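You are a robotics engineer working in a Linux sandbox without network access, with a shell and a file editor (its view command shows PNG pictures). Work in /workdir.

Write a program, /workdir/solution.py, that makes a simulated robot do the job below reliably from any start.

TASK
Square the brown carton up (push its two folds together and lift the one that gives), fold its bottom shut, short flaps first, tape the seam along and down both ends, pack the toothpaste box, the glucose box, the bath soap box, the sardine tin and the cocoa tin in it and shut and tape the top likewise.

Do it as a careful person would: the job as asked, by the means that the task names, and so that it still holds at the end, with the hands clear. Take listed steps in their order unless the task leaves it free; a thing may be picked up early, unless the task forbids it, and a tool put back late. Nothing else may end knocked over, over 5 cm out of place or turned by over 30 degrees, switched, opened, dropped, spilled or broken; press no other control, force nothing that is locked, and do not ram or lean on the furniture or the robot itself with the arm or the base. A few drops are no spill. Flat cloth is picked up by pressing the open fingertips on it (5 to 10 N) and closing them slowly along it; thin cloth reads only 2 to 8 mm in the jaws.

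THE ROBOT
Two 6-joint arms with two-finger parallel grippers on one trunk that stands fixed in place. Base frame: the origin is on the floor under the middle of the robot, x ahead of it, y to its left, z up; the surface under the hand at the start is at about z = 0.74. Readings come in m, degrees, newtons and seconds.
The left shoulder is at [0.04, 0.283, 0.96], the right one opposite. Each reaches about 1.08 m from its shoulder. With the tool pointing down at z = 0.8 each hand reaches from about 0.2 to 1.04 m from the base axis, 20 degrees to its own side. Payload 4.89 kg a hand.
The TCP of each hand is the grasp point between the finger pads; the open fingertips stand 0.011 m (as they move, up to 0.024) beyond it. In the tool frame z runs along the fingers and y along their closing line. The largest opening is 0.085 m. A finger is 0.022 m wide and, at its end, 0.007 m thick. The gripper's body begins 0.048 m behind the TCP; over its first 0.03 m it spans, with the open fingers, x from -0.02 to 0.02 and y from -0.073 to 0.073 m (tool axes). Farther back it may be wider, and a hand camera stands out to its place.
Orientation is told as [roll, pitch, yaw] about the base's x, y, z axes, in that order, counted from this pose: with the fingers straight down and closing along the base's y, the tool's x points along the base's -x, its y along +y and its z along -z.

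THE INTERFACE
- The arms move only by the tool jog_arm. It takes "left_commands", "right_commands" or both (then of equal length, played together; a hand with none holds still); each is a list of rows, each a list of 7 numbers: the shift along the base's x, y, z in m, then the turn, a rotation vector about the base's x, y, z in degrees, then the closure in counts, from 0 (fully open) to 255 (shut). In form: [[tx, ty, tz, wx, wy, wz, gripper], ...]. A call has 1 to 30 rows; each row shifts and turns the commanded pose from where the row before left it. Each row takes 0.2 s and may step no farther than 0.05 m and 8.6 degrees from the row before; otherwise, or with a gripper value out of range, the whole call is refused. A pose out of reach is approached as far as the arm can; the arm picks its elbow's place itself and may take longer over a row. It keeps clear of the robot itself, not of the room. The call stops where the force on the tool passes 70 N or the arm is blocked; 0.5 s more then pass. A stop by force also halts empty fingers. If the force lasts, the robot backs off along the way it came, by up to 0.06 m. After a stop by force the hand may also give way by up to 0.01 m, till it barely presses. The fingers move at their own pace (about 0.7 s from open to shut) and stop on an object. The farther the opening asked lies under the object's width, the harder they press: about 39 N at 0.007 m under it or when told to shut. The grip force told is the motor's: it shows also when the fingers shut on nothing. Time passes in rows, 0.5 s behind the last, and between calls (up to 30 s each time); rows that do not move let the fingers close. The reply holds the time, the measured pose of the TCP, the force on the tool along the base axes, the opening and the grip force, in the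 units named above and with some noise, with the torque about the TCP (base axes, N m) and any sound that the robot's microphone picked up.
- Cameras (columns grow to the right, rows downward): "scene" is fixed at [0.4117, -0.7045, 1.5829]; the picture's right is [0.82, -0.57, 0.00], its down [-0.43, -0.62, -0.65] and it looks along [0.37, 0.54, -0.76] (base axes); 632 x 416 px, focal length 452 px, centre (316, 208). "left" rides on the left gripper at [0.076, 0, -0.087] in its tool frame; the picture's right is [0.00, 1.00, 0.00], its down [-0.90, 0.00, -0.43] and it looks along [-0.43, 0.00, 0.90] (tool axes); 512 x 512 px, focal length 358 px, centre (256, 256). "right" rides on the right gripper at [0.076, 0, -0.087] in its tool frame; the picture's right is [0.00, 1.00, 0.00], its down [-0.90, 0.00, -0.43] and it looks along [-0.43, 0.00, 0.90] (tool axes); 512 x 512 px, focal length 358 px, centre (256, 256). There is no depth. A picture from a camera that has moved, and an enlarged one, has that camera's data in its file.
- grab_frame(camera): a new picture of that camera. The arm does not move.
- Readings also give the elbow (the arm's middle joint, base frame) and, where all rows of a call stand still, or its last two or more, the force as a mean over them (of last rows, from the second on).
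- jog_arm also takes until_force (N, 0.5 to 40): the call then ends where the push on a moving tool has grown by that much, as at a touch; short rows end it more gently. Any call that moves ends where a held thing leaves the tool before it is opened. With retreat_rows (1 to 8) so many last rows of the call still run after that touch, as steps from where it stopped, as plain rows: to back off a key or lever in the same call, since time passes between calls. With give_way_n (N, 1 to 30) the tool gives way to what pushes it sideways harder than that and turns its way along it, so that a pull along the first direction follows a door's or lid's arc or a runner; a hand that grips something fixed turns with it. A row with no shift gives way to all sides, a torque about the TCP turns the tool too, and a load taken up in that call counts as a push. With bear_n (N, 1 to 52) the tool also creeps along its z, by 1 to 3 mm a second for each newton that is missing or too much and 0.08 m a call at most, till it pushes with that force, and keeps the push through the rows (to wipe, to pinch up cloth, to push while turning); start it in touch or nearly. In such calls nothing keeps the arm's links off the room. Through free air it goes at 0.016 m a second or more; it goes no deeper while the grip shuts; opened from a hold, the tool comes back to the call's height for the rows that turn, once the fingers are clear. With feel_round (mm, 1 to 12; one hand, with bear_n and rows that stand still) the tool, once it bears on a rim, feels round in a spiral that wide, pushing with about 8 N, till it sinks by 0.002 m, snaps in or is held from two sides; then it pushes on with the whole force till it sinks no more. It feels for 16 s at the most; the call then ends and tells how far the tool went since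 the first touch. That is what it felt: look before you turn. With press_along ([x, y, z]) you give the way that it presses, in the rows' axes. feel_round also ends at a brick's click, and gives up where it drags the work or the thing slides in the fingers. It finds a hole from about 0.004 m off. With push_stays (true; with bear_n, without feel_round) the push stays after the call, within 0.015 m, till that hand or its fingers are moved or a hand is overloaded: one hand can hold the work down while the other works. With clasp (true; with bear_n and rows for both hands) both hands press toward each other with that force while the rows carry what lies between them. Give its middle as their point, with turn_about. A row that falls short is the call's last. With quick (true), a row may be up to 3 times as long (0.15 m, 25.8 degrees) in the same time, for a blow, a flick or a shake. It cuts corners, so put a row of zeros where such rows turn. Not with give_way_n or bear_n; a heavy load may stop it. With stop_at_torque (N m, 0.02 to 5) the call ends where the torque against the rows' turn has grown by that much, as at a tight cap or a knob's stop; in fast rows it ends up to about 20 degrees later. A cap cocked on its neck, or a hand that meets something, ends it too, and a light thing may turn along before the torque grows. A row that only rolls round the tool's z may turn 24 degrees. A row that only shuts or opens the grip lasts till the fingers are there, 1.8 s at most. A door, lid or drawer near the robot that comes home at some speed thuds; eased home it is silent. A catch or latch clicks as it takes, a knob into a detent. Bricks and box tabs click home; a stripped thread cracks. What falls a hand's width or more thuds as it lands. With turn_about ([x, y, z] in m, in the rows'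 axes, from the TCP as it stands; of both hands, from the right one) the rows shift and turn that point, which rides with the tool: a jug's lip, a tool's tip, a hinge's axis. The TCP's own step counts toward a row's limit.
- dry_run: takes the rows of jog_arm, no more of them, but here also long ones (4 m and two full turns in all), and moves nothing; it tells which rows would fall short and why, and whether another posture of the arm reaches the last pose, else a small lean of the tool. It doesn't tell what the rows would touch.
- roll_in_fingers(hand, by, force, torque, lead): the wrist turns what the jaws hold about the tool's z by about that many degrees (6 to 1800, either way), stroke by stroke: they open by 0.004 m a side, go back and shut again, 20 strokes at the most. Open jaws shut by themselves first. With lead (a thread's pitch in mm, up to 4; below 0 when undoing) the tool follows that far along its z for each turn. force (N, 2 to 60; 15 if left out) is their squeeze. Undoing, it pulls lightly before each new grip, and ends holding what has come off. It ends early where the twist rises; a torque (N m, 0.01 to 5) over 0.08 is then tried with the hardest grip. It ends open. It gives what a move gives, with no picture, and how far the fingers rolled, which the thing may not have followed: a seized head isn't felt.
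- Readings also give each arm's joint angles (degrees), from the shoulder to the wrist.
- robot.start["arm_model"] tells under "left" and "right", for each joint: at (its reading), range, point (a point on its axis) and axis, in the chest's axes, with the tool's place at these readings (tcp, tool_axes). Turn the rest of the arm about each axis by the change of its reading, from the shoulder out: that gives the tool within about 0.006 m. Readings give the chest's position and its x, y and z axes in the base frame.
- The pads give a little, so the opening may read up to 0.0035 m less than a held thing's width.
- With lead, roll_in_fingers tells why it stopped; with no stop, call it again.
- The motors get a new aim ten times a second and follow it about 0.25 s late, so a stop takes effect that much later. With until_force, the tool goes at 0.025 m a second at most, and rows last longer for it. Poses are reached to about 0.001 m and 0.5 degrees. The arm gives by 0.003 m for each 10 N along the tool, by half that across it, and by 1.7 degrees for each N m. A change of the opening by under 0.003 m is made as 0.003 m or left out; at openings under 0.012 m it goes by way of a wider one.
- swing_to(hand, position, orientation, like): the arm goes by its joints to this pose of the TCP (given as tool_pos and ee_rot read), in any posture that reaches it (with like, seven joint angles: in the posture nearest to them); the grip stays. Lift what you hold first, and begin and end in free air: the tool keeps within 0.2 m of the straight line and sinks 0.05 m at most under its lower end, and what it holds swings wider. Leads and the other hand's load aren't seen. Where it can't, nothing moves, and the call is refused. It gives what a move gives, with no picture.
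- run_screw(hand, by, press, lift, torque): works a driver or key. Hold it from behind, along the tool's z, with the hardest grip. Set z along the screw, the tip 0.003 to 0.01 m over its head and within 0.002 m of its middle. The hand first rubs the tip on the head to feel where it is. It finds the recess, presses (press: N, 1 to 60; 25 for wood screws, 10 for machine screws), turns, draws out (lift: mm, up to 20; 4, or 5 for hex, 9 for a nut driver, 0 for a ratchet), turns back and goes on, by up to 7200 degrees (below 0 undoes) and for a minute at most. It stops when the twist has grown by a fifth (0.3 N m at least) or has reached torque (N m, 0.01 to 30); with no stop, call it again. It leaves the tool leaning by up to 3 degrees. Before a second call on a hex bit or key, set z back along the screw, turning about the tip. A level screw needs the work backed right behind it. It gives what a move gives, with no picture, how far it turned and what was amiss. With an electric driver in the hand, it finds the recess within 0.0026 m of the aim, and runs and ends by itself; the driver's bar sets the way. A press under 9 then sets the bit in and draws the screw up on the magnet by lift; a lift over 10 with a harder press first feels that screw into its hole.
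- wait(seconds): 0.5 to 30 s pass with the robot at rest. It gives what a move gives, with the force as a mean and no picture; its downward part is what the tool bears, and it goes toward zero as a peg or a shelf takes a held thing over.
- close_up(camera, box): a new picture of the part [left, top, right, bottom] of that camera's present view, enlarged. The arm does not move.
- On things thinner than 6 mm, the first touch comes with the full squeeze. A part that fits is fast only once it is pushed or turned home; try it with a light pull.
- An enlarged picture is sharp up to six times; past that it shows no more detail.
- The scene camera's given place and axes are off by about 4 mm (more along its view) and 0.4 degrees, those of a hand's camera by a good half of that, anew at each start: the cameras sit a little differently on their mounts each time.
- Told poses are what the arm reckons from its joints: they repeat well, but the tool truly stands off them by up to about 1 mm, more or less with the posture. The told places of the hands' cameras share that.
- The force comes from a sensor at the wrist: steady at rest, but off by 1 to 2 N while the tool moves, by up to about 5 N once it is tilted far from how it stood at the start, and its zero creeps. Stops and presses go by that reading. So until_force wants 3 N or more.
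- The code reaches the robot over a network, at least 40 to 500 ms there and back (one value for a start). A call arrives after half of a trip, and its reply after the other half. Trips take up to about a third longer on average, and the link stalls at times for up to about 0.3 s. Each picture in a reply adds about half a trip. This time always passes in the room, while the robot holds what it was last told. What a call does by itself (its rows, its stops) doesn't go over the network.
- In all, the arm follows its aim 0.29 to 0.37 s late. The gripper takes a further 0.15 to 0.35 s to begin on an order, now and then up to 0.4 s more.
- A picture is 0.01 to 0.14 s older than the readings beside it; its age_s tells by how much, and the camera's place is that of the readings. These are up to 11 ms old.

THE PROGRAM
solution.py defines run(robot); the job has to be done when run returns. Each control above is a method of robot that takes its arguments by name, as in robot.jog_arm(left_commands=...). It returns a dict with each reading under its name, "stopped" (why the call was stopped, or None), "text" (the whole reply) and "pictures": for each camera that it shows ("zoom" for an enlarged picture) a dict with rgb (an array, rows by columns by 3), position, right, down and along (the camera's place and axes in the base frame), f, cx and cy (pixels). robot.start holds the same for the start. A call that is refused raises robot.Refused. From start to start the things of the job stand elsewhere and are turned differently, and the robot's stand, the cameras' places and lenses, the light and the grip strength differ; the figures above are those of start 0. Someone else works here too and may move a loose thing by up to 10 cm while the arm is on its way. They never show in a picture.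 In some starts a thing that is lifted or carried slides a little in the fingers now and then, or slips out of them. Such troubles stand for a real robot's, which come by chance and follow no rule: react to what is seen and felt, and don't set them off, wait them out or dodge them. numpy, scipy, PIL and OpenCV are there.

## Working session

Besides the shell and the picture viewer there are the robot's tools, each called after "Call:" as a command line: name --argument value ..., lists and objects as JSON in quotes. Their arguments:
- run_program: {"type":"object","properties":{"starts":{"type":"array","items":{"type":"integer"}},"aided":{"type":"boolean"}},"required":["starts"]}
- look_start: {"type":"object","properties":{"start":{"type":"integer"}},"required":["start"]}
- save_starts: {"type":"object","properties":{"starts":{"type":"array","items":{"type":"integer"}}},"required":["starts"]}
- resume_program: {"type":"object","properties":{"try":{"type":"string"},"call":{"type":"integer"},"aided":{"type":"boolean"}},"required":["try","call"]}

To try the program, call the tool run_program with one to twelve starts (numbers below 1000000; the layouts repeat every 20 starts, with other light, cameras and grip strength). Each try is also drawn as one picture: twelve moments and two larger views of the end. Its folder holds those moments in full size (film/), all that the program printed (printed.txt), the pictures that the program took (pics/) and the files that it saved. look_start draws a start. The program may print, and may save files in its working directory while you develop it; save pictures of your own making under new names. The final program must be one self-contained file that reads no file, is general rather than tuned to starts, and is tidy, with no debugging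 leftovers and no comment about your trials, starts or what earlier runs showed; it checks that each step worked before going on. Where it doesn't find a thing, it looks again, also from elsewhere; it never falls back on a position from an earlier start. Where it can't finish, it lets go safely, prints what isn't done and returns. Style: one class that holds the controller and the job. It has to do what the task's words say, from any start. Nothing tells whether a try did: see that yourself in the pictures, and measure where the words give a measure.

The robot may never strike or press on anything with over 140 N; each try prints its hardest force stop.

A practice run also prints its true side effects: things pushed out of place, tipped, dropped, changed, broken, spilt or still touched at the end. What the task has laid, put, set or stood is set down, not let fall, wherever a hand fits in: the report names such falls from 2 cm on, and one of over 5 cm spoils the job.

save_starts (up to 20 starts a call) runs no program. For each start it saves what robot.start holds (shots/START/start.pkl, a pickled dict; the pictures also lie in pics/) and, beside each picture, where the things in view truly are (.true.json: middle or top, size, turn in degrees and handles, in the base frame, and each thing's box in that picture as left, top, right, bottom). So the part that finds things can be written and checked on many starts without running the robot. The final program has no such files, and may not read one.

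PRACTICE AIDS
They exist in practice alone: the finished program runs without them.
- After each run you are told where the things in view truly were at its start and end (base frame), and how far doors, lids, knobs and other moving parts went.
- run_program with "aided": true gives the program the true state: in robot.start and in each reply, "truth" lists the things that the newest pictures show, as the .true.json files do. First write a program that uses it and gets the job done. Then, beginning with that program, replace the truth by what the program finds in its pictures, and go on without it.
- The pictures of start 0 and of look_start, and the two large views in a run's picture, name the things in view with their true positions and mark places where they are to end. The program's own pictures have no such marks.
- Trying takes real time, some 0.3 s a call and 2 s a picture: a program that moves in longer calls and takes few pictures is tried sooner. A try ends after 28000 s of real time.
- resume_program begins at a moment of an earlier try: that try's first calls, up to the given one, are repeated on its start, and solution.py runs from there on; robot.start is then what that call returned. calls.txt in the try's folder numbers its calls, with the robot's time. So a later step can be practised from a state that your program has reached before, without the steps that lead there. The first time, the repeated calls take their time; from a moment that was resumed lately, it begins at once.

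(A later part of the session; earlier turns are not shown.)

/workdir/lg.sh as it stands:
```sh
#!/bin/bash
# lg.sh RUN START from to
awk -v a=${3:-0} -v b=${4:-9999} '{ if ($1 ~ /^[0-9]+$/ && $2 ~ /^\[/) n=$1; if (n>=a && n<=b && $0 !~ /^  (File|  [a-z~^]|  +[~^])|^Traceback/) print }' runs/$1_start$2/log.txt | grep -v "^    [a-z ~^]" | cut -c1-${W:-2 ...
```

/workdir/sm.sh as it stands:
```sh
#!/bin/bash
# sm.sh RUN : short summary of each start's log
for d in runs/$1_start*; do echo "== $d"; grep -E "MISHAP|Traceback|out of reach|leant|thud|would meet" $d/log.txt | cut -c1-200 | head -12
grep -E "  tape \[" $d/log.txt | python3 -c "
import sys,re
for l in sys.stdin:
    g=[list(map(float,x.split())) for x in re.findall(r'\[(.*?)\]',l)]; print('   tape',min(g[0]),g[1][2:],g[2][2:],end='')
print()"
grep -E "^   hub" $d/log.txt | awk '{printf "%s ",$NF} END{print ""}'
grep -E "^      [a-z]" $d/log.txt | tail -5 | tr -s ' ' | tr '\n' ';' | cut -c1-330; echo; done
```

Call:
run_program --starts '[52,53,54,57,59,55,40,43]' --aided true

```text
start 52: the program ran to its end; ended at 618 s after 343 calls; force stops 0; side effects: none; picture: runs/029_start52/film.png
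truly, at the start (base frame, m): brown carton middle [0.594, -0.177, 0.742], turned -81.0 degrees; toothpaste box middle [0.828, 0.147, 0.757], turned -158.0 degrees; brown carton inside top [0.55, -0.184, 0.828], turned -81.0 degrees; glucose box middle [0.759, 0.035, 0.76], turned 94.0 degrees; bath soap box middle [0.634, 0.037, 0.756], turned 17.0 degrees; sardine tin middle [0.7, 0.229, 0.753], turned -88.0 degrees; cocoa tin middle [0.533, 0.123, 0.762], turned -16.0 degrees; brown carton back wall middle [0.621, -0.345, 0.752], turned to 178.0 degrees (shut 90.0, open 0.0); brown carton back bottom flap middle [0.528, -0.36, 0.752], turned to 0.0 degrees (shut 90.0, open 0.0); brown carton right bottom flap middle [0.537, -0.394, 0.745], turned to -0.0 degrees (shut 90.0, open 0.0); brown carton back top flap middle [0.713, -0.33, 0.752], turned to 0.0 degrees (shut 90.0, open 0.0); red tape gun middle [0.707, -0.544, 0.769], turned 6.0 degrees; brown carton front bottom flap middle [0.501, -0.192, 0.742], turned to 0.0 degrees (shut 90.0, open 0.0); brown carton left wall middle [0.589, -0.142, 0.749], turned to 2.0 degrees (shut 90.0, open 0.0); brown carton front top flap middle [0.687, -0.162, 0.742], turned to 0.0 degrees (shut 90.0, open 0.0); brown carton left bottom flap middle [0.5, -0.156, 0.749], turned to 0.0 degrees (shut 90.0, open 0.0)
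truly, at the end (base frame, m): brown carton middle [0.673, -0.172, 0.792], turned -69.0 degrees; red tape gun middle [0.709, -0.544, 0.769], turned 8.0 degrees
truly, parts that move: brown carton back wall turns from 90 (shut) to 0 (open) degrees: 178 at the start, 45 to 178 on the way, 90.3 at the end; brown carton back bottom flap turns from 90 (shut) to 0 (open) degrees: 0 at the start, 0 to 90.3 on the way, 90 at the end; brown carton right bottom flap turns from 90 (shut) to 0 (open) degrees: -0 at the start, -0 to 93.8 on the way, 89.7 at the end; brown carton back top flap turns from 90 (shut) to 0 (open) degrees: 0 at the start, -1.5 to 90.3 on the way, 90.1 at the end; brown carton front bottom flap turns from 90 (shut) to 0 (open) degrees: 0 at the start, -0.2 to 90.3 on the way, 90 at the end; brown carton left wall turns from 90 (shut) to 0 (open) degrees: 2 at the start, 2 to 135 on the way, 89.7 at the end; brown carton front top flap turns from 90 (shut) to 0 (open) degrees: 0 at the start, 0 to 90.3 on the way, 90.2 at the end; brown carton left bottom flap turns from 90 (shut) to 0 (open) degrees: 0 at the start, 0 to 93.8 on the way, 89.7 at the end
The carton is packed and taped.

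start 53: the program ran to its end; ended at 755 s after 337 calls; force stops 0; side effects: none; picture: runs/029_start53/film.png
truly, at the start (base frame, m): brown carton middle [0.637, -0.11, 0.742], turned -113.0 degrees; toothpaste box middle [0.553, 0.226, 0.757], turned 7.0 degrees; brown carton inside top [0.596, -0.093, 0.828], turned -113.0 degrees; glucose box middle [0.702, 0.121, 0.76], turned -7.0 degrees; bath soap box middle [0.562, 0.132, 0.756], turned -106.0 degrees; sardine tin middle [0.653, 0.352, 0.753], turned 105.0 degrees; cocoa tin middle [0.476, 0.029, 0.762], turned 4.0 degrees; brown carton back wall middle [0.569, -0.266, 0.752], turned to 178.0 degrees (shut 90.0, open 0.0); brown carton back top flap middle [0.655, -0.304, 0.752], turned to 0.0 degrees (shut 90.0, open 0.0); brown carton right wall middle [0.555, -0.299, 0.745], turned to 2.0 degrees (shut 90.0, open 0.0); brown carton right top flap middle [0.638, -0.334, 0.745], turned to -0.0 degrees (shut 90.0, open 0.0); brown carton back bottom flap middle [0.483, -0.229, 0.752], turned to 0.0 degrees (shut 90.0, open 0.0); brown carton right bottom flap middle [0.473, -0.263, 0.745], turned to -0.0 degrees (shut 90.0, open 0.0); brown carton front top flap middle [0.723, -0.148, 0.742], turned to 0.0 degrees (shut 90.0, open 0.0); brown carton left wall middle [0.65, -0.078, 0.749], turned to 2.0 degrees (shut 90.0, open 0.0); brown carton left top flap middle [0.733, -0.114, 0.749], turned to 0.0 degrees (shut 90.0, open 0.0)
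truly, at the end (base frame, m): brown carton middle [0.656, -0.184, 0.792], turned -70.0 degrees; red tape gun middle [0.606, -0.508, 0.769], turned 0.0 degrees; brown carton right top flap middle [0.602, -0.288, 0.839], turned to 89.9 degrees (shut 90.0, open 0.0); brown carton right wall middle [0.617, -0.329, 0.792], turned to 89.7 degrees (shut 90.0, open 0.0)
truly, parts that move: brown carton back wall turns from 90 (shut) to 0 (open) degrees: 178 at the start, 45 to 178 on the way, 90.3 at the end; brown carton back top flap turns from 90 (shut) to 0 (open) degrees: 0 at the start, -1 to 90.3 on the way, 90 at the end; brown carton right wall turns from 90 (shut) to 0 (open) degrees: 2 at the start, 2 to 135 on the way, 89.7 at the end; brown carton right top flap turns from 90 (shut) to 0 (open) degrees: -0 at the start, -0 to 91.7 on the way, 89.9 at the end; brown carton back bottom flap turns from 90 (shut) to 0 (open) degrees: 0 at the start, -0.3 to 90.3 on the way, 90 at the end; brown carton right bottom flap turns from 90 (shut) to 0 (open) degrees: -0 at the start, -0 to 93.6 on the way, 89.7 at the end; brown carton front top flap turns from 90 (shut) to 0 (open) degrees: 0 at the start, -0.6 to 90.3 on the way, 90.2 at the end; brown carton left wall turns from 90 (shut) to 0 (open) degrees: 2 at the start, 2 to 135 on the way, 89.7 at the end
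Mishap: the fingers met something at the bath soap box
The carton is packed and taped.

start 54: the program ran to its end; ended at 672 s after 324 calls; force stops 0; side effects: none; picture: runs/029_start54/film.png
truly, at the start (base frame, m): toothpaste box middle [0.846, 0.114, 0.757], turned -51.0 degrees; brown carton inside top [0.54, -0.155, 0.828], turned -103.0 degrees; glucose box middle [0.664, 0.054, 0.76], turned -87.0 degrees; bath soap box middle [0.566, 0.109, 0.756], turned 87.0 degrees; sardine tin middle [0.654, 0.213, 0.753], turned -69.0 degrees; cocoa tin middle [0.446, 0.07, 0.762], turned 60.0 degrees; brown carton back wall middle [0.547, -0.331, 0.752], turned to 178.0 degrees (shut 90.0, open 0.0); brown carton back top flap middle [0.638, -0.351, 0.752], turned to 0.0 degrees (shut 90.0, open 0.0); brown carton right wall middle [0.539, -0.365, 0.745], turned to 2.0 degrees (shut 90.0, open 0.0); brown carton right top flap middle [0.627, -0.385, 0.745], turned to -0.0 degrees (shut 90.0, open 0.0); brown carton front top flap middle [0.675, -0.185, 0.742], turned to 0.0 degrees (shut 90.0, open 0.0); brown carton back bottom flap middle [0.455, -0.31, 0.752], turned to 0.0 degrees (shut 90.0, open 0.0); brown carton left wall middle [0.591, -0.131, 0.749], turned to 2.0 degrees (shut 90.0, open 0.0); brown carton left top flap middle [0.679, -0.15, 0.749], turned to 0.0 degrees (shut 90.0, open 0.0); brown carton right bottom flap middle [0.451, -0.345, 0.745], turned to -0.0 degrees (shut 90.0, open 0.0); brown carton front bottom flap middle [0.492, -0.144, 0.742], turned to 0.0 degrees (shut 90.0, open 0.0)
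truly, at the end (base frame, m): brown carton middle [0.64, -0.202, 0.792], turned -70.0 degrees; brown carton right top flap middle [0.585, -0.306, 0.839], turned to 89.9 degrees (shut 90.0, open 0.0); brown carton right wall middle [0.6, -0.346, 0.792], turned to 89.7 degrees (shut 90.0, open 0.0); red tape gun middle [0.743, -0.63, 0.769], turned 35.0 degrees; brown carton back top flap middle [0.517, -0.247, 0.843], turned to 90.1 degrees (shut 90.0, open 0.0)
truly, parts that move: brown carton back wall turns from 90 (shut) to 0 (open) degrees: 178 at the start, 45 to 178 on the way, 90.3 at the end; brown carton back top flap turns from 90 (shut) to 0 (open) degrees: 0 at the start, -1.6 to 90.3 on the way, 90.1 at the end; brown carton right wall turns from 90 (shut) to 0 (open) degrees: 2 at the start, 2 to 135 on the way, 89.7 at the end; brown carton right top flap turns from 90 (shut) to 0 (open) degrees: -0 at the start, -0 to 92.2 on the way, 89.9 at the end; brown carton front top flap turns from 90 (shut) to 0 (open) degrees: 0 at the start, -0.7 to 90.3 on the way, 90.2 at the end; brown carton back bottom flap turns from 90 (shut) to 0 (open) degrees: 0 at the start, -0.5 to 90.3 on the way, 90 at the end; brown carton left wall turns from 90 (shut) to 0 (open) degrees: 2 at the start, 2 to 135 on the way, 89.7 at the end; brown carton left top flap turns from 90 (shut) to 0 (open) degrees: 0 at the start, 0 to 91.5 on the way, 89.9 at the end
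The carton is packed and taped.

start 57: the program ran to its end; ended at 984 s after 514 calls; force stops 0; side effects: none; picture: runs/029_start57/film.png
truly, at the start (base frame, m): toothpaste box middle [0.756, 0.055, 0.757], turned -70.0 degrees; brown carton inside top [0.539, -0.086, 0.828], turned -91.0 degrees; glucose box middle [0.579, 0.28, 0.76], turned -14.0 degrees; bath soap box middle [0.445, 0.214, 0.756], turned -70.0 degrees; sardine tin middle [0.61, 0.103, 0.753], turned 35.0 degrees; cocoa tin middle [0.456, 0.091, 0.762], turned -26.0 degrees; brown carton back wall middle [0.581, -0.257, 0.752], turned to 178.0 degrees (shut 90.0, open 0.0); brown carton back top flap middle [0.675, -0.259, 0.752], turned to 0.0 degrees (shut 90.0, open 0.0); brown carton right wall middle [0.581, -0.292, 0.745], turned to 2.0 degrees (shut 90.0, open 0.0); brown carton right top flap middle [0.67, -0.294, 0.745], turned to -0.0 degrees (shut 90.0, open 0.0); brown carton back bottom flap middle [0.487, -0.255, 0.752], turned to 0.0 degrees (shut 90.0, open 0.0); brown carton right bottom flap middle [0.491, -0.291, 0.745], turned to -0.0 degrees (shut 90.0, open 0.0); brown carton front top flap middle [0.678, -0.089, 0.742], turned to 0.0 degrees (shut 90.0, open 0.0); brown carton left wall middle [0.585, -0.052, 0.749], turned to 2.0 degrees (shut 90.0, open 0.0); brown carton left top flap middle [0.674, -0.054, 0.749], turned to 0.0 degrees (shut 90.0, open 0.0); brown carton front bottom flap middle [0.49, -0.086, 0.742], turned to 0.0 degrees (shut 90.0, open 0.0)
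truly, at the end (base frame, m): brown carton middle [0.663, -0.183, 0.792], turned -65.0 degrees; red tape gun middle [0.605, -0.546, 0.769], turned 6.0 degrees; brown carton right top flap middle [0.617, -0.29, 0.839], turned to 89.9 degrees (shut 90.0, open 0.0); brown carton right wall middle [0.635, -0.33, 0.792], turned to 90.1 degrees (shut 90.0, open 0.0)
truly, parts that move: brown carton back wall turns from 90 (shut) to 0 (open) degrees: 178 at the start, 45 to 178 on the way, 89.9 at the end; brown carton back top flap turns from 90 (shut) to 0 (open) degrees: 0 at the start, -1.7 to 90.3 on the way, 90.1 at the end; brown carton right wall turns from 90 (shut) to 0 (open) degrees: 2 at the start, 2 to 135 on the way, 90.1 at the end; brown carton right top flap turns from 90 (shut) to 0 (open) degrees: -0 at the start, -0 to 91.8 on the way, 89.9 at the end; brown carton back bottom flap turns from 90 (shut) to 0 (open) degrees: 0 at the start, -0.3 to 90.3 on the way, 90 at the end; brown carton right bottom flap turns from 90 (shut) to 0 (open) degrees: -0 at the start, -0 to 93.2 on the way, 89.7 at the end; brown carton front top flap turns from 90 (shut) to 0 (open) degrees: 0 at the start, -0.7 to 90.3 on the way, 90.2 at the end; brown carton left wall turns from 90 (shut) to 0 (open) degrees: 2 at the start, 2 to 135 on the way, 90.1 at the end
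Mishap: the bath soap box does not stay where it is seen
The carton is packed and taped.

start 59: the program ran to its end; ended at 278 s after 156 calls; force stops 0; side effects: none; picture: runs/029_start59/film.png
truly, at the start (base frame, m): brown carton middle [0.627, -0.155, 0.742], turned -101.0 degrees; toothpaste box middle [0.745, 0.253, 0.757], turned -29.0 degrees; brown carton inside top [0.583, -0.147, 0.828], turned -101.0 degrees; glucose box middle [0.713, 0.083, 0.76], turned -165.0 degrees; bath soap box middle [0.502, 0.134, 0.756], turned -65.0 degrees; sardine tin middle [0.589, 0.147, 0.753], turned -92.0 degrees; cocoa tin middle [0.436, 0.028, 0.762], turned -102.0 degrees; brown carton back wall middle [0.595, -0.322, 0.752], turned to 178.0 degrees (shut 90.0, open 0.0); brown carton back top flap middle [0.687, -0.34, 0.752], turned to 0.0 degrees (shut 90.0, open 0.0); brown carton back bottom flap middle [0.503, -0.304, 0.752], turned to 0.0 degrees (shut 90.0, open 0.0); brown carton front top flap middle [0.719, -0.173, 0.742], turned to 0.0 degrees (shut 90.0, open 0.0); brown carton left wall middle [0.634, -0.12, 0.749], turned to 2.0 degrees (shut 90.0, open 0.0); brown carton front bottom flap middle [0.535, -0.137, 0.742], turned to 0.0 degrees (shut 90.0, open 0.0); brown carton left bottom flap middle [0.545, -0.104, 0.749], turned to 0.0 degrees (shut 90.0, open 0.0); brown carton left top flap middle [0.722, -0.137, 0.749], turned to 0.0 degrees (shut 90.0, open 0.0); red tape gun middle [0.671, -0.572, 0.769], turned 20.0 degrees
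truly, at the end (base frame, m): brown carton middle [0.492, -0.243, 0.876], turned -69.0 degrees; toothpaste box middle [0.745, 0.253, 0.757], turned -29.0 degrees; brown carton inside top [0.573, -0.213, 0.921], turned -69.0 degrees; glucose box middle [0.713, 0.083, 0.76], turned -165.0 degrees; bath soap box middle [0.502, 0.134, 0.756], turned -65.0 degrees; sardine tin middle [0.589, 0.147, 0.753], turned -92.0 degrees; cocoa tin middle [0.436, 0.028, 0.762], turned -102.0 degrees; red tape gun middle [0.646, -0.645, 0.767], turned 146.0 degrees; brown carton right wall middle [0.617, -0.327, 0.876], turned to 89.3 degrees (shut 90.0, open 0.0); brown carton right bottom flap middle [0.602, -0.287, 0.923], turned to 89.9 degrees (shut 90.0, open 0.0); brown carton front bottom flap middle [0.532, -0.228, 0.927], turned to 90.2 degrees (shut 90.0, open 0.0); brown carton right top flap middle [0.616, -0.327, 0.787], turned to 0.3 degrees (shut 90.0, open 0.0)
truly, parts that move: brown carton back wall turns from 90 (shut) to 0 (open) degrees: 178 at the start, 45 to 178 on the way, 90.7 at the end; brown carton back top flap turns from 90 (shut) to 0 (open) degrees: 0 at the start, -1.4 to 1.1 on the way, 1.1 at the end; brown carton back bottom flap turns from 90 (shut) to 0 (open) degrees: 0 at the start, 0 to 90.3 on the way, 90.2 at the end; brown carton front top flap turns from 90 (shut) to 0 (open) degrees: 0 at the start, 0 to 1.9 on the way, 0 at the end; brown carton left wall turns from 90 (shut) to 0 (open) degrees: 2 at the start, 2 to 135 on the way, 89.3 at the end; brown carton front bottom flap turns from 90 (shut) to 0 (open) degrees: 0 at the start, 0 to 90.3 on the way, 90.2 at the end; brown carton left bottom flap turns from 90 (shut) to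 0 (open) degrees: 0 at the start, 0 to 94.3 on the way, 89.9 at the end; brown carton left top flap turns from 90 (shut) to 0 (open) degrees: 0 at the start, 0 to 0 on the way, -0 at the end
Mishap: stopped in row 10 (right hand): the held thing left the tool; the commanded pose is now the measured one
Mishap: stopped in row 19 (right hand): the held thing left the tool; the commanded pose is now the measured one
Giving up: the tape gun is not seen. Not done: shut and tape the bottom, stand it upright, pack the goods, shut and tape the top.

start 55: the program ran to its end; ended at 927 s after 487 calls; force stops 0; side effects: none; picture: runs/029_start55/film.png
truly, at the start (base frame, m): brown carton middle [0.677, -0.285, 0.742], turned -107.0 degrees; toothpaste box middle [0.88, -0.057, 0.757], turned -133.0 degrees; brown carton inside top [0.634, -0.272, 0.828], turned -107.0 degrees; glucose box middle [0.714, -0.01, 0.76], turned 178.0 degrees; bath soap box middle [0.68, 0.129, 0.756], turned 145.0 degrees; sardine tin middle [0.529, 0.026, 0.753], turned -101.0 degrees; cocoa tin middle [0.504, -0.086, 0.762], turned 95.0 degrees; brown carton back bottom flap middle [0.538, -0.421, 0.752], turned to 0.0 degrees (shut 90.0, open 0.0); brown carton back wall middle [0.628, -0.448, 0.752], turned to 178.0 degrees (shut 90.0, open 0.0); brown carton back top flap middle [0.718, -0.475, 0.752], turned to 0.0 degrees (shut 90.0, open 0.0); brown carton front bottom flap middle [0.587, -0.258, 0.742], turned to 0.0 degrees (shut 90.0, open 0.0); red tape gun middle [0.674, -0.701, 0.769], turned 10.0 degrees; brown carton left bottom flap middle [0.601, -0.225, 0.749], turned to 0.0 degrees (shut 90.0, open 0.0); brown carton left wall middle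 [0.687, -0.251, 0.749], turned to 2.0 degrees (shut 90.0, open 0.0); brown carton front top flap middle [0.766, -0.312, 0.742], turned to 0.0 degrees (shut 90.0, open 0.0); brown carton left top flap middle [0.773, -0.277, 0.749], turned to 0.0 degrees (shut 90.0, open 0.0)
truly, at the end (base frame, m): brown carton middle [0.677, -0.174, 0.792], turned -69.0 degrees; red tape gun middle [0.677, -0.696, 0.769], turned 12.0 degrees
truly, parts that move: brown carton back bottom flap turns from 90 (shut) to 0 (open) degrees: 0 at the start, 0 to 90.3 on the way, 90 at the end; brown carton back wall turns from 90 (shut) to 0 (open) degrees: 178 at the start, 45 to 178 on the way, 90.4 at the end; brown carton back top flap turns from 90 (shut) to 0 (open) degrees: 0 at the start, -0.6 to 90.3 on the way, 90.1 at the end; brown carton front bottom flap turns from 90 (shut) to 0 (open) degrees: 0 at the start, -0.3 to 90.3 on the way, 90 at the end; brown carton left bottom flap turns from 90 (shut) to 0 (open) degrees: 0 at the start, 0 to 94.3 on the way, 89.7 at the end; brown carton left wall turns from 90 (shut) to 0 (open) degrees: 2 at the start, 2 to 135 on the way, 89.6 at the end; brown carton front top flap turns from 90 (shut) to 0 (open) degrees: 0 at the start, -2.8 to 90.3 on the way, 90.2 at the end; brown carton left top flap turns from 90 (shut) to 0 (open) degrees: 0 at the start, 0 to 92.5 on the way, 89.9 at the end
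Mishap: the fingers met something at the sardine tin
Mishap: the carton is not seen with its bottom shut
Mishap: the carton is not seen with its bottom shut
The carton is packed and taped.

start 40: the program ran to its end; ended at 663 s after 361 calls; force stops 0; side effects: none; picture: runs/029_start40/film.png
truly, at the start (base frame, m): brown carton middle [0.796, -0.198, 0.742], turned -94.0 degrees; toothpaste box middle [0.631, 0.265, 0.757], turned -163.0 degrees; brown carton inside top [0.751, -0.195, 0.828], turned -94.0 degrees; glucose box middle [0.604, 0.147, 0.76], turned 138.0 degrees; bath soap box middle [0.756, 0.022, 0.756], turned 104.0 degrees; sardine tin middle [0.952, 0.068, 0.753], turned 103.0 degrees; cocoa tin middle [0.582, -0.067, 0.762], turned -87.0 degrees; brown carton back bottom flap middle [0.69, -0.361, 0.752], turned to 0.0 degrees (shut 90.0, open 0.0); brown carton right bottom flap middle [0.692, -0.396, 0.745], turned to -0.0 degrees (shut 90.0, open 0.0); brown carton front bottom flap middle [0.702, -0.191, 0.742], turned to 0.0 degrees (shut 90.0, open 0.0); brown carton left bottom flap middle [0.708, -0.157, 0.749], turned to 0.0 degrees (shut 90.0, open 0.0); brown carton back wall middle [0.784, -0.367, 0.752], turned to 178.0 degrees (shut 90.0, open 0.0); brown carton right wall middle [0.781, -0.403, 0.745], turned to 2.0 degrees (shut 90.0, open 0.0)
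truly, at the end (base frame, m): brown carton middle [0.719, -0.123, 0.792], turned -69.0 degrees
truly, parts that move: brown carton back bottom flap turns from 90 (shut) to 0 (open) degrees: 0 at the start, 0 to 90.3 on the way, 90 at the end; brown carton right bottom flap turns from 90 (shut) to 0 (open) degrees: -0 at the start, -0 to 93.5 on the way, 89.7 at the end; brown carton front bottom flap turns from 90 (shut) to 0 (open) degrees: 0 at the start, -0.5 to 90.3 on the way, 90 at the end; brown carton left bottom flap turns from 90 (shut) to 0 (open) degrees: 0 at the start, 0 to 93.5 on the way, 89.7 at the end; brown carton back wall turns from 90 (shut) to 0 (open) degrees: 178 at the start, 45 to 178 on the way, 90 at the end; brown carton right wall turns from 90 (shut) to 0 (open) degrees: 2 at the start, 2 to 135 on the way, 90 at the end; brown carton left wall turns from 90 (shut) to 0 (open) degrees: 2 at the start, 2 to 135 on the way, 90 at the end; brown carton left top flap turns from 90 (shut) to 0 (open) degrees: 0 at the start, 0 to 93.2 on the way, 89.9 at the end
The carton is packed and taped.

start 43: the program ran to its end; ended at 688 s after 359 calls; force stops 0; side effects: none; picture: runs/029_start43/film.png
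truly, at the start (base frame, m): brown carton middle [0.642, -0.214, 0.742], turned -86.0 degrees; toothpaste box middle [0.7, 0.159, 0.757], turned -20.0 degrees; brown carton inside top [0.598, -0.217, 0.828], turned -86.0 degrees; glucose box middle [0.635, -0.016, 0.76], turned -37.0 degrees; bath soap box middle [0.513, -0.025, 0.756], turned 120.0 degrees; sardine tin middle [0.525, 0.12, 0.753], turned -135.0 degrees; cocoa tin middle [0.769, -0.033, 0.762], turned 43.0 degrees; brown carton back bottom flap middle [0.561, -0.39, 0.752], turned to 0.0 degrees (shut 90.0, open 0.0); brown carton back wall middle [0.655, -0.383, 0.752], turned to 178.0 degrees (shut 90.0, open 0.0); brown carton back top flap middle [0.748, -0.377, 0.752], turned to 0.0 degrees (shut 90.0, open 0.0); brown carton front bottom flap middle [0.549, -0.221, 0.742], turned to 0.0 degrees (shut 90.0, open 0.0); brown carton left bottom flap middle [0.55, -0.186, 0.749], turned to 0.0 degrees (shut 90.0, open 0.0); brown carton left wall middle [0.64, -0.179, 0.749], turned to 2.0 degrees (shut 90.0, open 0.0); red tape gun middle [0.628, -0.581, 0.769], turned 23.0 degrees; brown carton front top flap middle [0.736, -0.207, 0.742], turned to 0.0 degrees (shut 90.0, open 0.0); brown carton left top flap middle [0.729, -0.172, 0.749], turned to 0.0 degrees (shut 90.0, open 0.0)
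truly, at the end (base frame, m): brown carton middle [0.656, -0.18, 0.792], turned -69.0 degrees; red tape gun middle [0.626, -0.574, 0.769], turned 24.0 degrees; brown carton right top flap middle [0.603, -0.285, 0.839], turned to 89.9 degrees (shut 90.0, open 0.0); brown carton right wall middle [0.618, -0.325, 0.792], turned to 89.8 degrees (shut 90.0, open 0.0)
truly, parts that move: brown carton back bottom flap turns from 90 (shut) to 0 (open) degrees: 0 at the start, -0.5 to 90.3 on the way, 90 at the end; brown carton back wall turns from 90 (shut) to 0 (open) degrees: 178 at the start, 45 to 178 on the way, 90.2 at the end; brown carton back top flap turns from 90 (shut) to 0 (open) degrees: 0 at the start, 0 to 90.3 on the way, 90.1 at the end; brown carton front bottom flap turns from 90 (shut) to 0 (open) degrees: 0 at the start, 0 to 90.3 on the way, 90 at the end; brown carton left bottom flap turns from 90 (shut) to 0 (open) degrees: 0 at the start, 0 to 94.6 on the way, 89.7 at the end; brown carton left wall turns from 90 (shut) to 0 (open) degrees: 2 at the start, 2 to 135 on the way, 89.8 at the end; brown carton front top flap turns from 90 (shut) to 0 (open) degrees: 0 at the start, -0.7 to 90.3 on the way, 90.2 at the end; brown carton left top flap turns from 90 (shut) to 0 (open) degrees: 0 at the start, 0 to 93.9 on the way, 89.9 at the end
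The carton is packed and taped.
```

```bash
cd /workdir; ./sm.sh 029 | cut -c1-220 | grep -v "^ toothpaste\|^$"; W=135 ./lg.sh 029 59 80 156 | grep -E "MISHAP|STOP|thing|hub|gun|##" | sed 's/L([^)]*) F([^)]*) w[0-9]* //'
```

```text
== runs/029_start40
   tape 0.64 [0.69, 0.67] [0.68, 0.64]   tape 0.62 [0.64, 0.67] [0.59, 0.58]
0.0 0.0 -1.7 0.0 0.0 -0.8 
== runs/029_start43
   tape 0.57 [0.68, 0.66] [0.64, 0.62]   tape 0.58 [0.66, 0.67] [0.54, 0.53]
0.0 0.0 -0.7 0.0 0.0 -0.6 
== runs/029_start52
   tape 0.65 [0.71, 0.71] [0.62, 0.59]   tape 0.62 [0.67, 0.71] [0.6, 0.57]
0.0 0.0 -0.9 0.0 0.0 -0.7 
== runs/029_start53
   MISHAP RuntimeError('the fingers met something at the bath soap box')
   tape 0.56 [0.65, 0.67] [0.69, 0.65]   tape 0.51 [0.66, 0.67] [0.55, 0.53]
0.0 0.0 -0.7 0.0 0.0 -0.8 
== runs/029_start54
   tape 0.58 [0.61, 0.63] [0.53, 0.52]   tape 0.56 [0.62, 0.63] [0.59, 0.57]
0.0 0.0 -1.1 0.0 0.0 -0.8 
== runs/029_start55
   MISHAP RuntimeError('the fingers met something at the sardine tin')
   MISHAP RuntimeError('the carton is not seen with its bottom shut')
   MISHAP RuntimeError('the carton is not seen with its bottom shut')
   tape -0.19 [0.01, 0.0] [0.01, 0.0]   tape -0.1 [0.01, 0.01] [-0.01, -0.0]   tape 0.42 [0.48, 0.49] [0.73, 0.74]   tape 0.64 [0.01, 0.55] [0.6, 0.58]   tape 0.65 [0.64, 0.62] [0.57, 0.56]
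0.0 0.0 -0.1 0.0 0.0 0.3 0.0 0.0 -0.2 
 glucose box (20,45,27) 0.2785705539344576 0; bath soap box (22,-22,56) 0.2785705539344576 7; sardine tin (21,47,60) 0.2785705539344576 0; cocoa tin (0,-87,29) 80.27857055393446 0;
== runs/029_start57
   MISHAP RuntimeError('the bath soap box does not stay where it is seen')
   tape 0.55 [0.68, 0.71] [0.56, 0.57]   tape 0.53 [-0.01, 0.19] [0.52, 0.5]   tape 0.56 [-0.01, 0.29] [0.53, 0.52]   tape 0.56 [0.6, 0.65] [0.49, 0.49]
0.0 0.0 0.0 0.0 0.0 0.1 0.0 0.0 0.3 0.0 0.0 0.7 
== runs/029_start59
   MISHAP RuntimeError('stopped in row 10 (right hand): the held thing left the tool; the commanded pose is now the measured one')
139 [241] return_gun:897 R(671,-551,1093) F(-0.7,0.6,3.2) w0 STOP row 19 (right hand): the held thing left the tool; the commanded ## heard: thud bbf=90 C(492,-243,876)y21t90 fbf=90 lbf=90 rbf=90
   MISHAP RuntimeError('stopped in row 19 (right hand): the held thing left the tool; the commanded pose is now the measured one')
   MISHAP RuntimeError('the tape gun is not seen')
0.0 0.0 0.0 0.0 -0.7 
81 [152] take_gun:851 R(583,-654,821) F(-0.4,0.2,0.8) w60  bbf=88 C(489,-249,877)y21t90 fbf=88 lbf=
82 [154] take_gun:852 R(584,-654,780) F(-1.4,0.7,0.2) w60  bbf=88 C(489,-249,877)y21t90 fbf=88 lbf=
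83 [156] take_gun:854 R(584,-653,780) F(-1.2,-0.1,0.7) w22 M0.20 g37  bbf=88 C(489,-249,877)y21t90 f
   hub [ 0.4 -1.8  2.8] sag 0.0
85 [159] take_gun:862 R(620,-604,904) F(0.4,-0.5,-4.1) w22 M0.19 g36  bbf=88 C(489,-249,877)y21t90 
   hub [-0.3 -1.7  3.6] sag 0.0
87 [166] ready_gun:881 R(683,-586,1041) F(0.2,-0.2,-0.3) w22 M0.56 g36  bbf=88 C(489,-249,877)y21t90
88 [168] ready_gun:881 R(677,-530,956) F(-0.6,0.2,-0.2) w22 M0.55 g37  bbf=88 C(489,-249,877)y21t90 
   hub [-0.9 -0.3  0.2] sag -0.7
104 [184] roll:917 R(664,-500,982) F(2.5,-5.3,-1.4) w22 M1.00 g37 ## heard: rip bbf=90 C(489,-247,
106 [186] roll:917 R(664,-500,1009) F(2.0,-6.0,-0.8) w22 M0.96 g37 ## heard: rip bbf=90 C(489,-247
107 [191] tape_seam:950 R(584,-290,1121) F(-0.9,-0.8,0.3) w22 M0.54 g37 ## heard: rip bbf=90 C(490
111 [195] roll:917 R(574,-264,1119) F(0.3,-1.7,6.9) w22 M0.37 g37 ## heard: rip bbf=90 C(490,-249,
112 [197] roll:917 R(564,-240,1119) F(0.2,-2.3,9.9) w22 M0.51 g37 ## heard: rip bbf=90 C(490,-249,
113 [198] roll:917 R(554,-214,1119) F(0.1,-2.4,7.6) w22 M0.45 g36 ## heard: rip bbf=90 C(490,-249,
114 [200] roll:917 R(544,-190,1119) F(-0.1,-1.7,10.2) w22 M0.49 g37 ## heard: rip bbf=90 C(490,-24
119 [208] roll:917 R(535,-164,1119) F(0.5,-1.4,8.8) w22 M0.40 g37 ## heard: rip bbf=90 C(492,-248,8
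120 [209] roll:917 R(525,-138,1119) F(0.7,-2.5,9.1) w22 M0.47 g37 ## heard: rip bbf=90 C(492,-248,8
121 [211] roll:917 R(515,-113,1119) F(0.2,-2.4,9.1) w22 M0.47 g37 ## heard: rip bbf=90 C(492,-248,8
122 [212] roll:917 R(505,-88,1119) F(-0.3,-1.9,9.3) w22 M0.48 g36 ## heard: rip bbf=90 C(492,-248,8
123 [215] roll:917 R(496,-62,1116) F(-0.6,1.0,0.3) w22 M0.75 g37 ## heard: rip bbf=90 C(492,-248,87
130 [225] press:479 R(453,52,1012) F(-1.1,3.3,1.2) w22 M1.25 g37 ## heard: rip bbf=90 C(492,-248,87
132 [227] roll:917 R(454,47,1008) F(-1.2,4.5,2.2) w22 M1.11 g37 ## heard: rip bbf=90 C(492,-248,876)
134 [229] roll:917 R(458,35,998) F(-2.4,5.2,2.7) w22 M1.15 g37 ## heard: rip bbf=90 C(492,-249,876)
136 [232] tape_seam:967 R(477,-12,1028) F(-0.7,1.4,-0.9) w22 M0.88 g36 ## heard: snap bbf=90 C(492,
139 [241] return_gun:897 R(671,-551,1093) F(-0.7,0.6,3.2) w0 STOP row 19 (right hand): the held thing left the tool; the commanded ## h
   MISHAP RuntimeError('stopped in row 19 (right hand): the held thing left the tool; the commanded pose is now the measured one')
143 [252] approach_gun:838 R(584,-655,900) F(-0.8,0.6,0.1) w60  C(492,-243,876)y21t90 fbf=90 lbf=90 rbf=90
   thing tape gun [ 0.6299 -0.658  76.2593]  q0.28 (-16,-13,-70) on
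   thing tape gun [  0.6636  -0.6423 122.1718]  q0.21 (18,3,-24) on
   thing tape gun [  0.6577  -0.6391 125.4422]  q0.23 (12,6,-21) on
   thing tape gun [  0.6589  -0.6401 124.8542]  q0.27 (13,5,-21) on
   thing tape gun [ 0.7215 -0.7568 67.4084]  q0.15 (75,-112,-79) on
   MISHAP RuntimeError('the tape gun is not seen')
```

View /workdir/runs/029_start59/film.png

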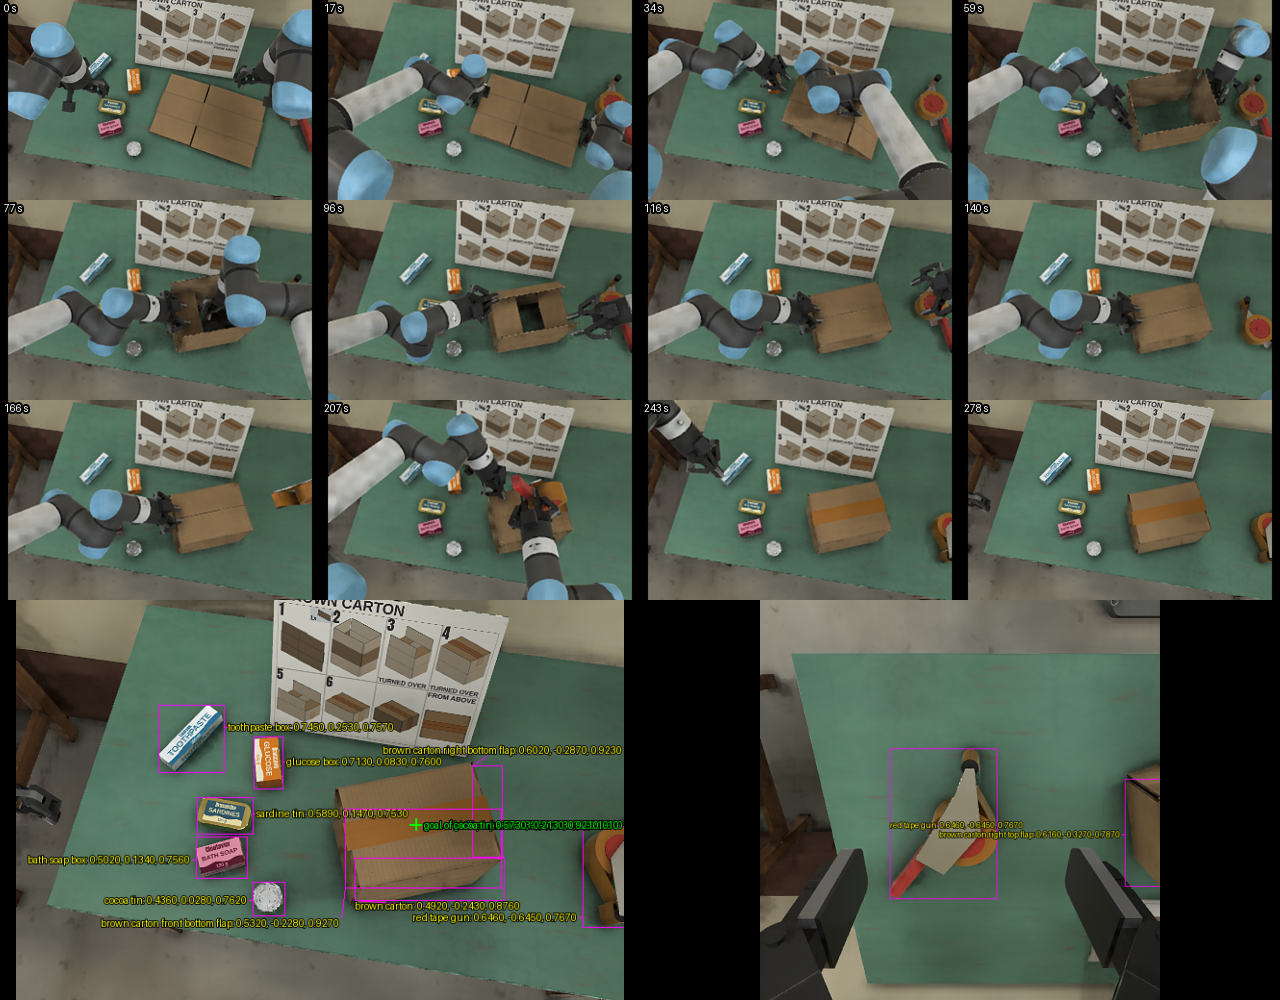

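```bash
cd /workdir; n=$(grep -B4 "not seen with its bottom" runs/029_start55/log.txt | grep -E "^[0-9]" | head -1 | cut -d' ' -f1); W=175 ./lg.sh 029 55 $((n-32)) $((n+8)) | sed 's/STOP row/ST/; s/(.* hand): the//' | cut -c1-175
```

```text
92 [147] tip_over:715 L(651,-203,832) F(4.4,-0.4,0.0) w85 R(647,-533,831) F(-0.3,1.7,0.5) w85  
93 [148] tip_over:717 L(651,-221,832) F(4.6,-0.8,-1.8) w85 R(647,-514,832) F(-0.2,1.7,0.9) w85  
94 [149] tip_over:719 L(652,-229,832) F(4.2,6.9,-0.8) w85 R(647,-506,832) F(1.2,-5.4,1.8) w85  
95 [150] tip_over:719 L(652,-229,832) F(4.6,11.0,-1.4) w85 R(647,-506,832) F(0.5,-10.3,1.2) w86  
96 [157] tip_over:727 L(552,-70,886) F(-2.0,12.4,-4.7) w85 R(646,-330,887) F(5.1,-11.3,-0.7) w86  
97 [159] tip_over:730 L force on the tool changed by as much as   
98 [160] tip_over:731 L(548,-58,879) F(3.3,-0.2,-4.3) w85 R(649,-341,881) F(-0.1,1.5,0.7) w85  
99 [162] tip_over:732 L(529,-17,949) F(3.1,-0.3,-3.3) w85 R(663,-382,950) F(-0.6,1.1,-0.7) w85  
100 [164] find_carton:584 L(519,6,1120) F(2.0,-0.2,-0.8) w85 R(670,-406,1120) F(0.3,1.6,-0.1) w85  
   carton bottom open [ 0.5945 -0.2009 19.3424] q0.75 (-0,0,-1)
103 [167] fold_three_flaps:774 L(537,-37,982) F(3.3,-0.4,-0.6) w51 R(652,-365,982) F(-0.5,1.6,1.4) w51  C(513,-231,876)y20t90
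104 [169] fold_three_flaps:775 L(564,-115,945) F(3.7,2.2,4.5) w51 R(625,-287,944) F(1.6,-0.6,5.7) w51  C(513,-231,876)y20t90 lbf=93 rbf=95
105 [175] fold_three_flaps:776 R(571,-237,992) F(0.2,0.0,1.1) w85  C(513,-231,876)y20t90 lbf=94 rbf=47
106 [176] fold_three_flaps:779 R(562,-212,939) F(0.3,-1.4,2.8) w85  C(513,-231,876)y20t90 lbf=94 rbf=89
107 [178] fold_three_flaps:782 L(638,-66,994) F(4.9,0.4,-2.4) w40 R(563,-212,940) F(-0.9,1.9,4.6) w85  C(513,-230,876)y20t90 lbf=88 rbf=88
108 [180] pinch_flap:766 L(638,-66,994) F(4.6,0.3,-2.1) w4  C(513,-230,876)y20t90 lbf=88 rbf=88
109 [183] fold_three_flaps:784 L(586,-84,965) F(6.6,0.1,1.2) w4  bbf=55 C(513,-230,876)y20t90 lbf=89 rbf=88
110 [185] fold_three_flaps:785 L(585,-84,965) F(6.1,-1.3,1.5) w4 R(562,-212,969) F(0.4,1.2,0.7) w85  bbf=55 C(512,-230,876)y20t90 lbf=88 rbf=88
111 [187] fold_three_flaps:786 L(601,-79,981) F(7.0,-1.3,-0.3) w4  bbf=36 C(512,-230,876)y19t90 lbf=86 rbf=86
112 [188] fold_three_flaps:787 L(600,-79,982) F(6.4,-0.5,-1.8) w4 R(562,-212,1064) F(-0.1,0.7,0.7) w85  bbf=36 C(512,-230,876)y20t90 lbf=86 rbf=86
113 [193] fold_flaps:796 L(601,-79,982) F(6.4,-1.2,-1.3) w4 R(549,-337,996) F(0.6,1.9,-0.4) w41  bbf=36 C(512,-230,876)y20t90 lbf=86 rbf=86
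114 [195] pinch_flap:766 L(600,-79,982) F(6.2,-1.2,-1.5) w4 R(549,-337,996) F(0.6,2.4,-0.6) w4  bbf=36 C(512,-230,876)y20t90 lbf=86 rbf=86
115 [198] fold_flaps:798 L(601,-79,982) F(4.9,-1.6,-1.1) w4 R(608,-316,954) F(1.9,1.0,3.1) w4  bbf=36 C(512,-230,876)y19t90 fbf=67 lbf=88 rbf=89
116 [200] fold_flaps:802 L(602,-78,983) F(5.3,-0.9,-1.9) w30  bbf=28 C(512,-230,876)y19t90 fbf=67 lbf=88 rbf=89
117 [203] fold_flaps:803 L(603,-77,1009) F(3.8,0.0,-2.2) w45  bbf=28 C(512,-230,876)y19t90 fbf=67 lbf=88 rbf=89
118 [205] fold_flaps:804 L(561,-90,982) F(4.5,4.4,11.1) w44  bbf=60 C(508,-233,877)y21t90 fbf=69 lbf=88 rbf=89
119 [206] fold_flaps:806 L held thing left the tool; the commanded p  bbf=61 C(
120 [208] fold_flaps:806 L(559,-92,982) F(5.1,0.8,2.6) w45 R(607,-316,957) F(0.3,2.0,-0.7) w18  bbf=60 C(509,-232,876)y20t90 fbf=67 lbf=88 rbf=88
121 [211] fold_flaps:807 L(559,-92,983) F(5.3,0.5,2.5) w45 R(629,-390,1036) F(0.8,0.9,-0.6) w85  bbf=60 C(509,-232,876)y20t90 fbf=67 lbf=88 rbf=88
122 [212] fold_flaps:808 L(557,-93,956) F(4.5,-0.4,7.7) w36  bbf=87 C(509,-233,876)y20t90 fbf=88 lbf=90 rbf=90
123 [213] fold_flaps:809 L(557,-93,951) F(4.5,0.1,18.0) w36  bbf=90 C(509,-233,876)y20t90 fbf=90 lbf=90 rbf=90
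124 [215] watch_carton:592 L(556,-93,951) F(4.4,-0.1,18.1) w36 R(655,-370,1038) F(0.0,0.7,-0.4) w85  bbf=90 C(509,-233,876)y20t90 fbf=90 lbf=90 rbf=90
   carton bottom shut [ 0.5892 -0.2025 19.4065] q0.61 (-1,1,-1)
   MISHAP RuntimeError('the carton is not seen with its bottom shut')
126 [217] let_go:1231 L(556,-93,951) F(4.3,-0.5,18.2) w36 R(654,-370,1038) F(0.0,0.7,-0.3) w85  bbf=90 C(509,-233,876)y20t90 fbf=90 lbf=90 rbf=90
127 [220] let_go:1240 L(555,-93,956) F(4.5,0.6,5.1) w49 R(655,-370,1038) F(-0.4,0.6,-0.4) w85  bbf=85 C(509,-232,876)y20t90 fbf=86 lbf=90 rbf=90
128 [222] let_go:1241 L(548,-67,1028) F(3.3,0.2,-1.9) w49 R(659,-383,1075) F(0.2,1.2,-0.1) w85  bbf=50 C(500,-209,876)y18t90 fbf=50 lbf=87 rbf=87
129 [224] find_carton:584 L(516,6,1120) F(2.0,-0.2,-0.3) w85 R(662,-410,1120) F(0.9,0.5,0.3) w85  bbf=50 C(500,-209,876)y18t90 fbf=50 lbf=87 rbf=87
   carton bottom shut [ 0.5821 -0.1819 17.3313] q0.88 (-1,0,-1)
   tape [-0.    0.01  0.02  0.03 -0.05 -0.19 -0.14 -0.06  0.    0.02  0.   -0.01] [-0.01  0.01  0.01  0.  ] [-0.   -0.01  0.01  0.  ]
```

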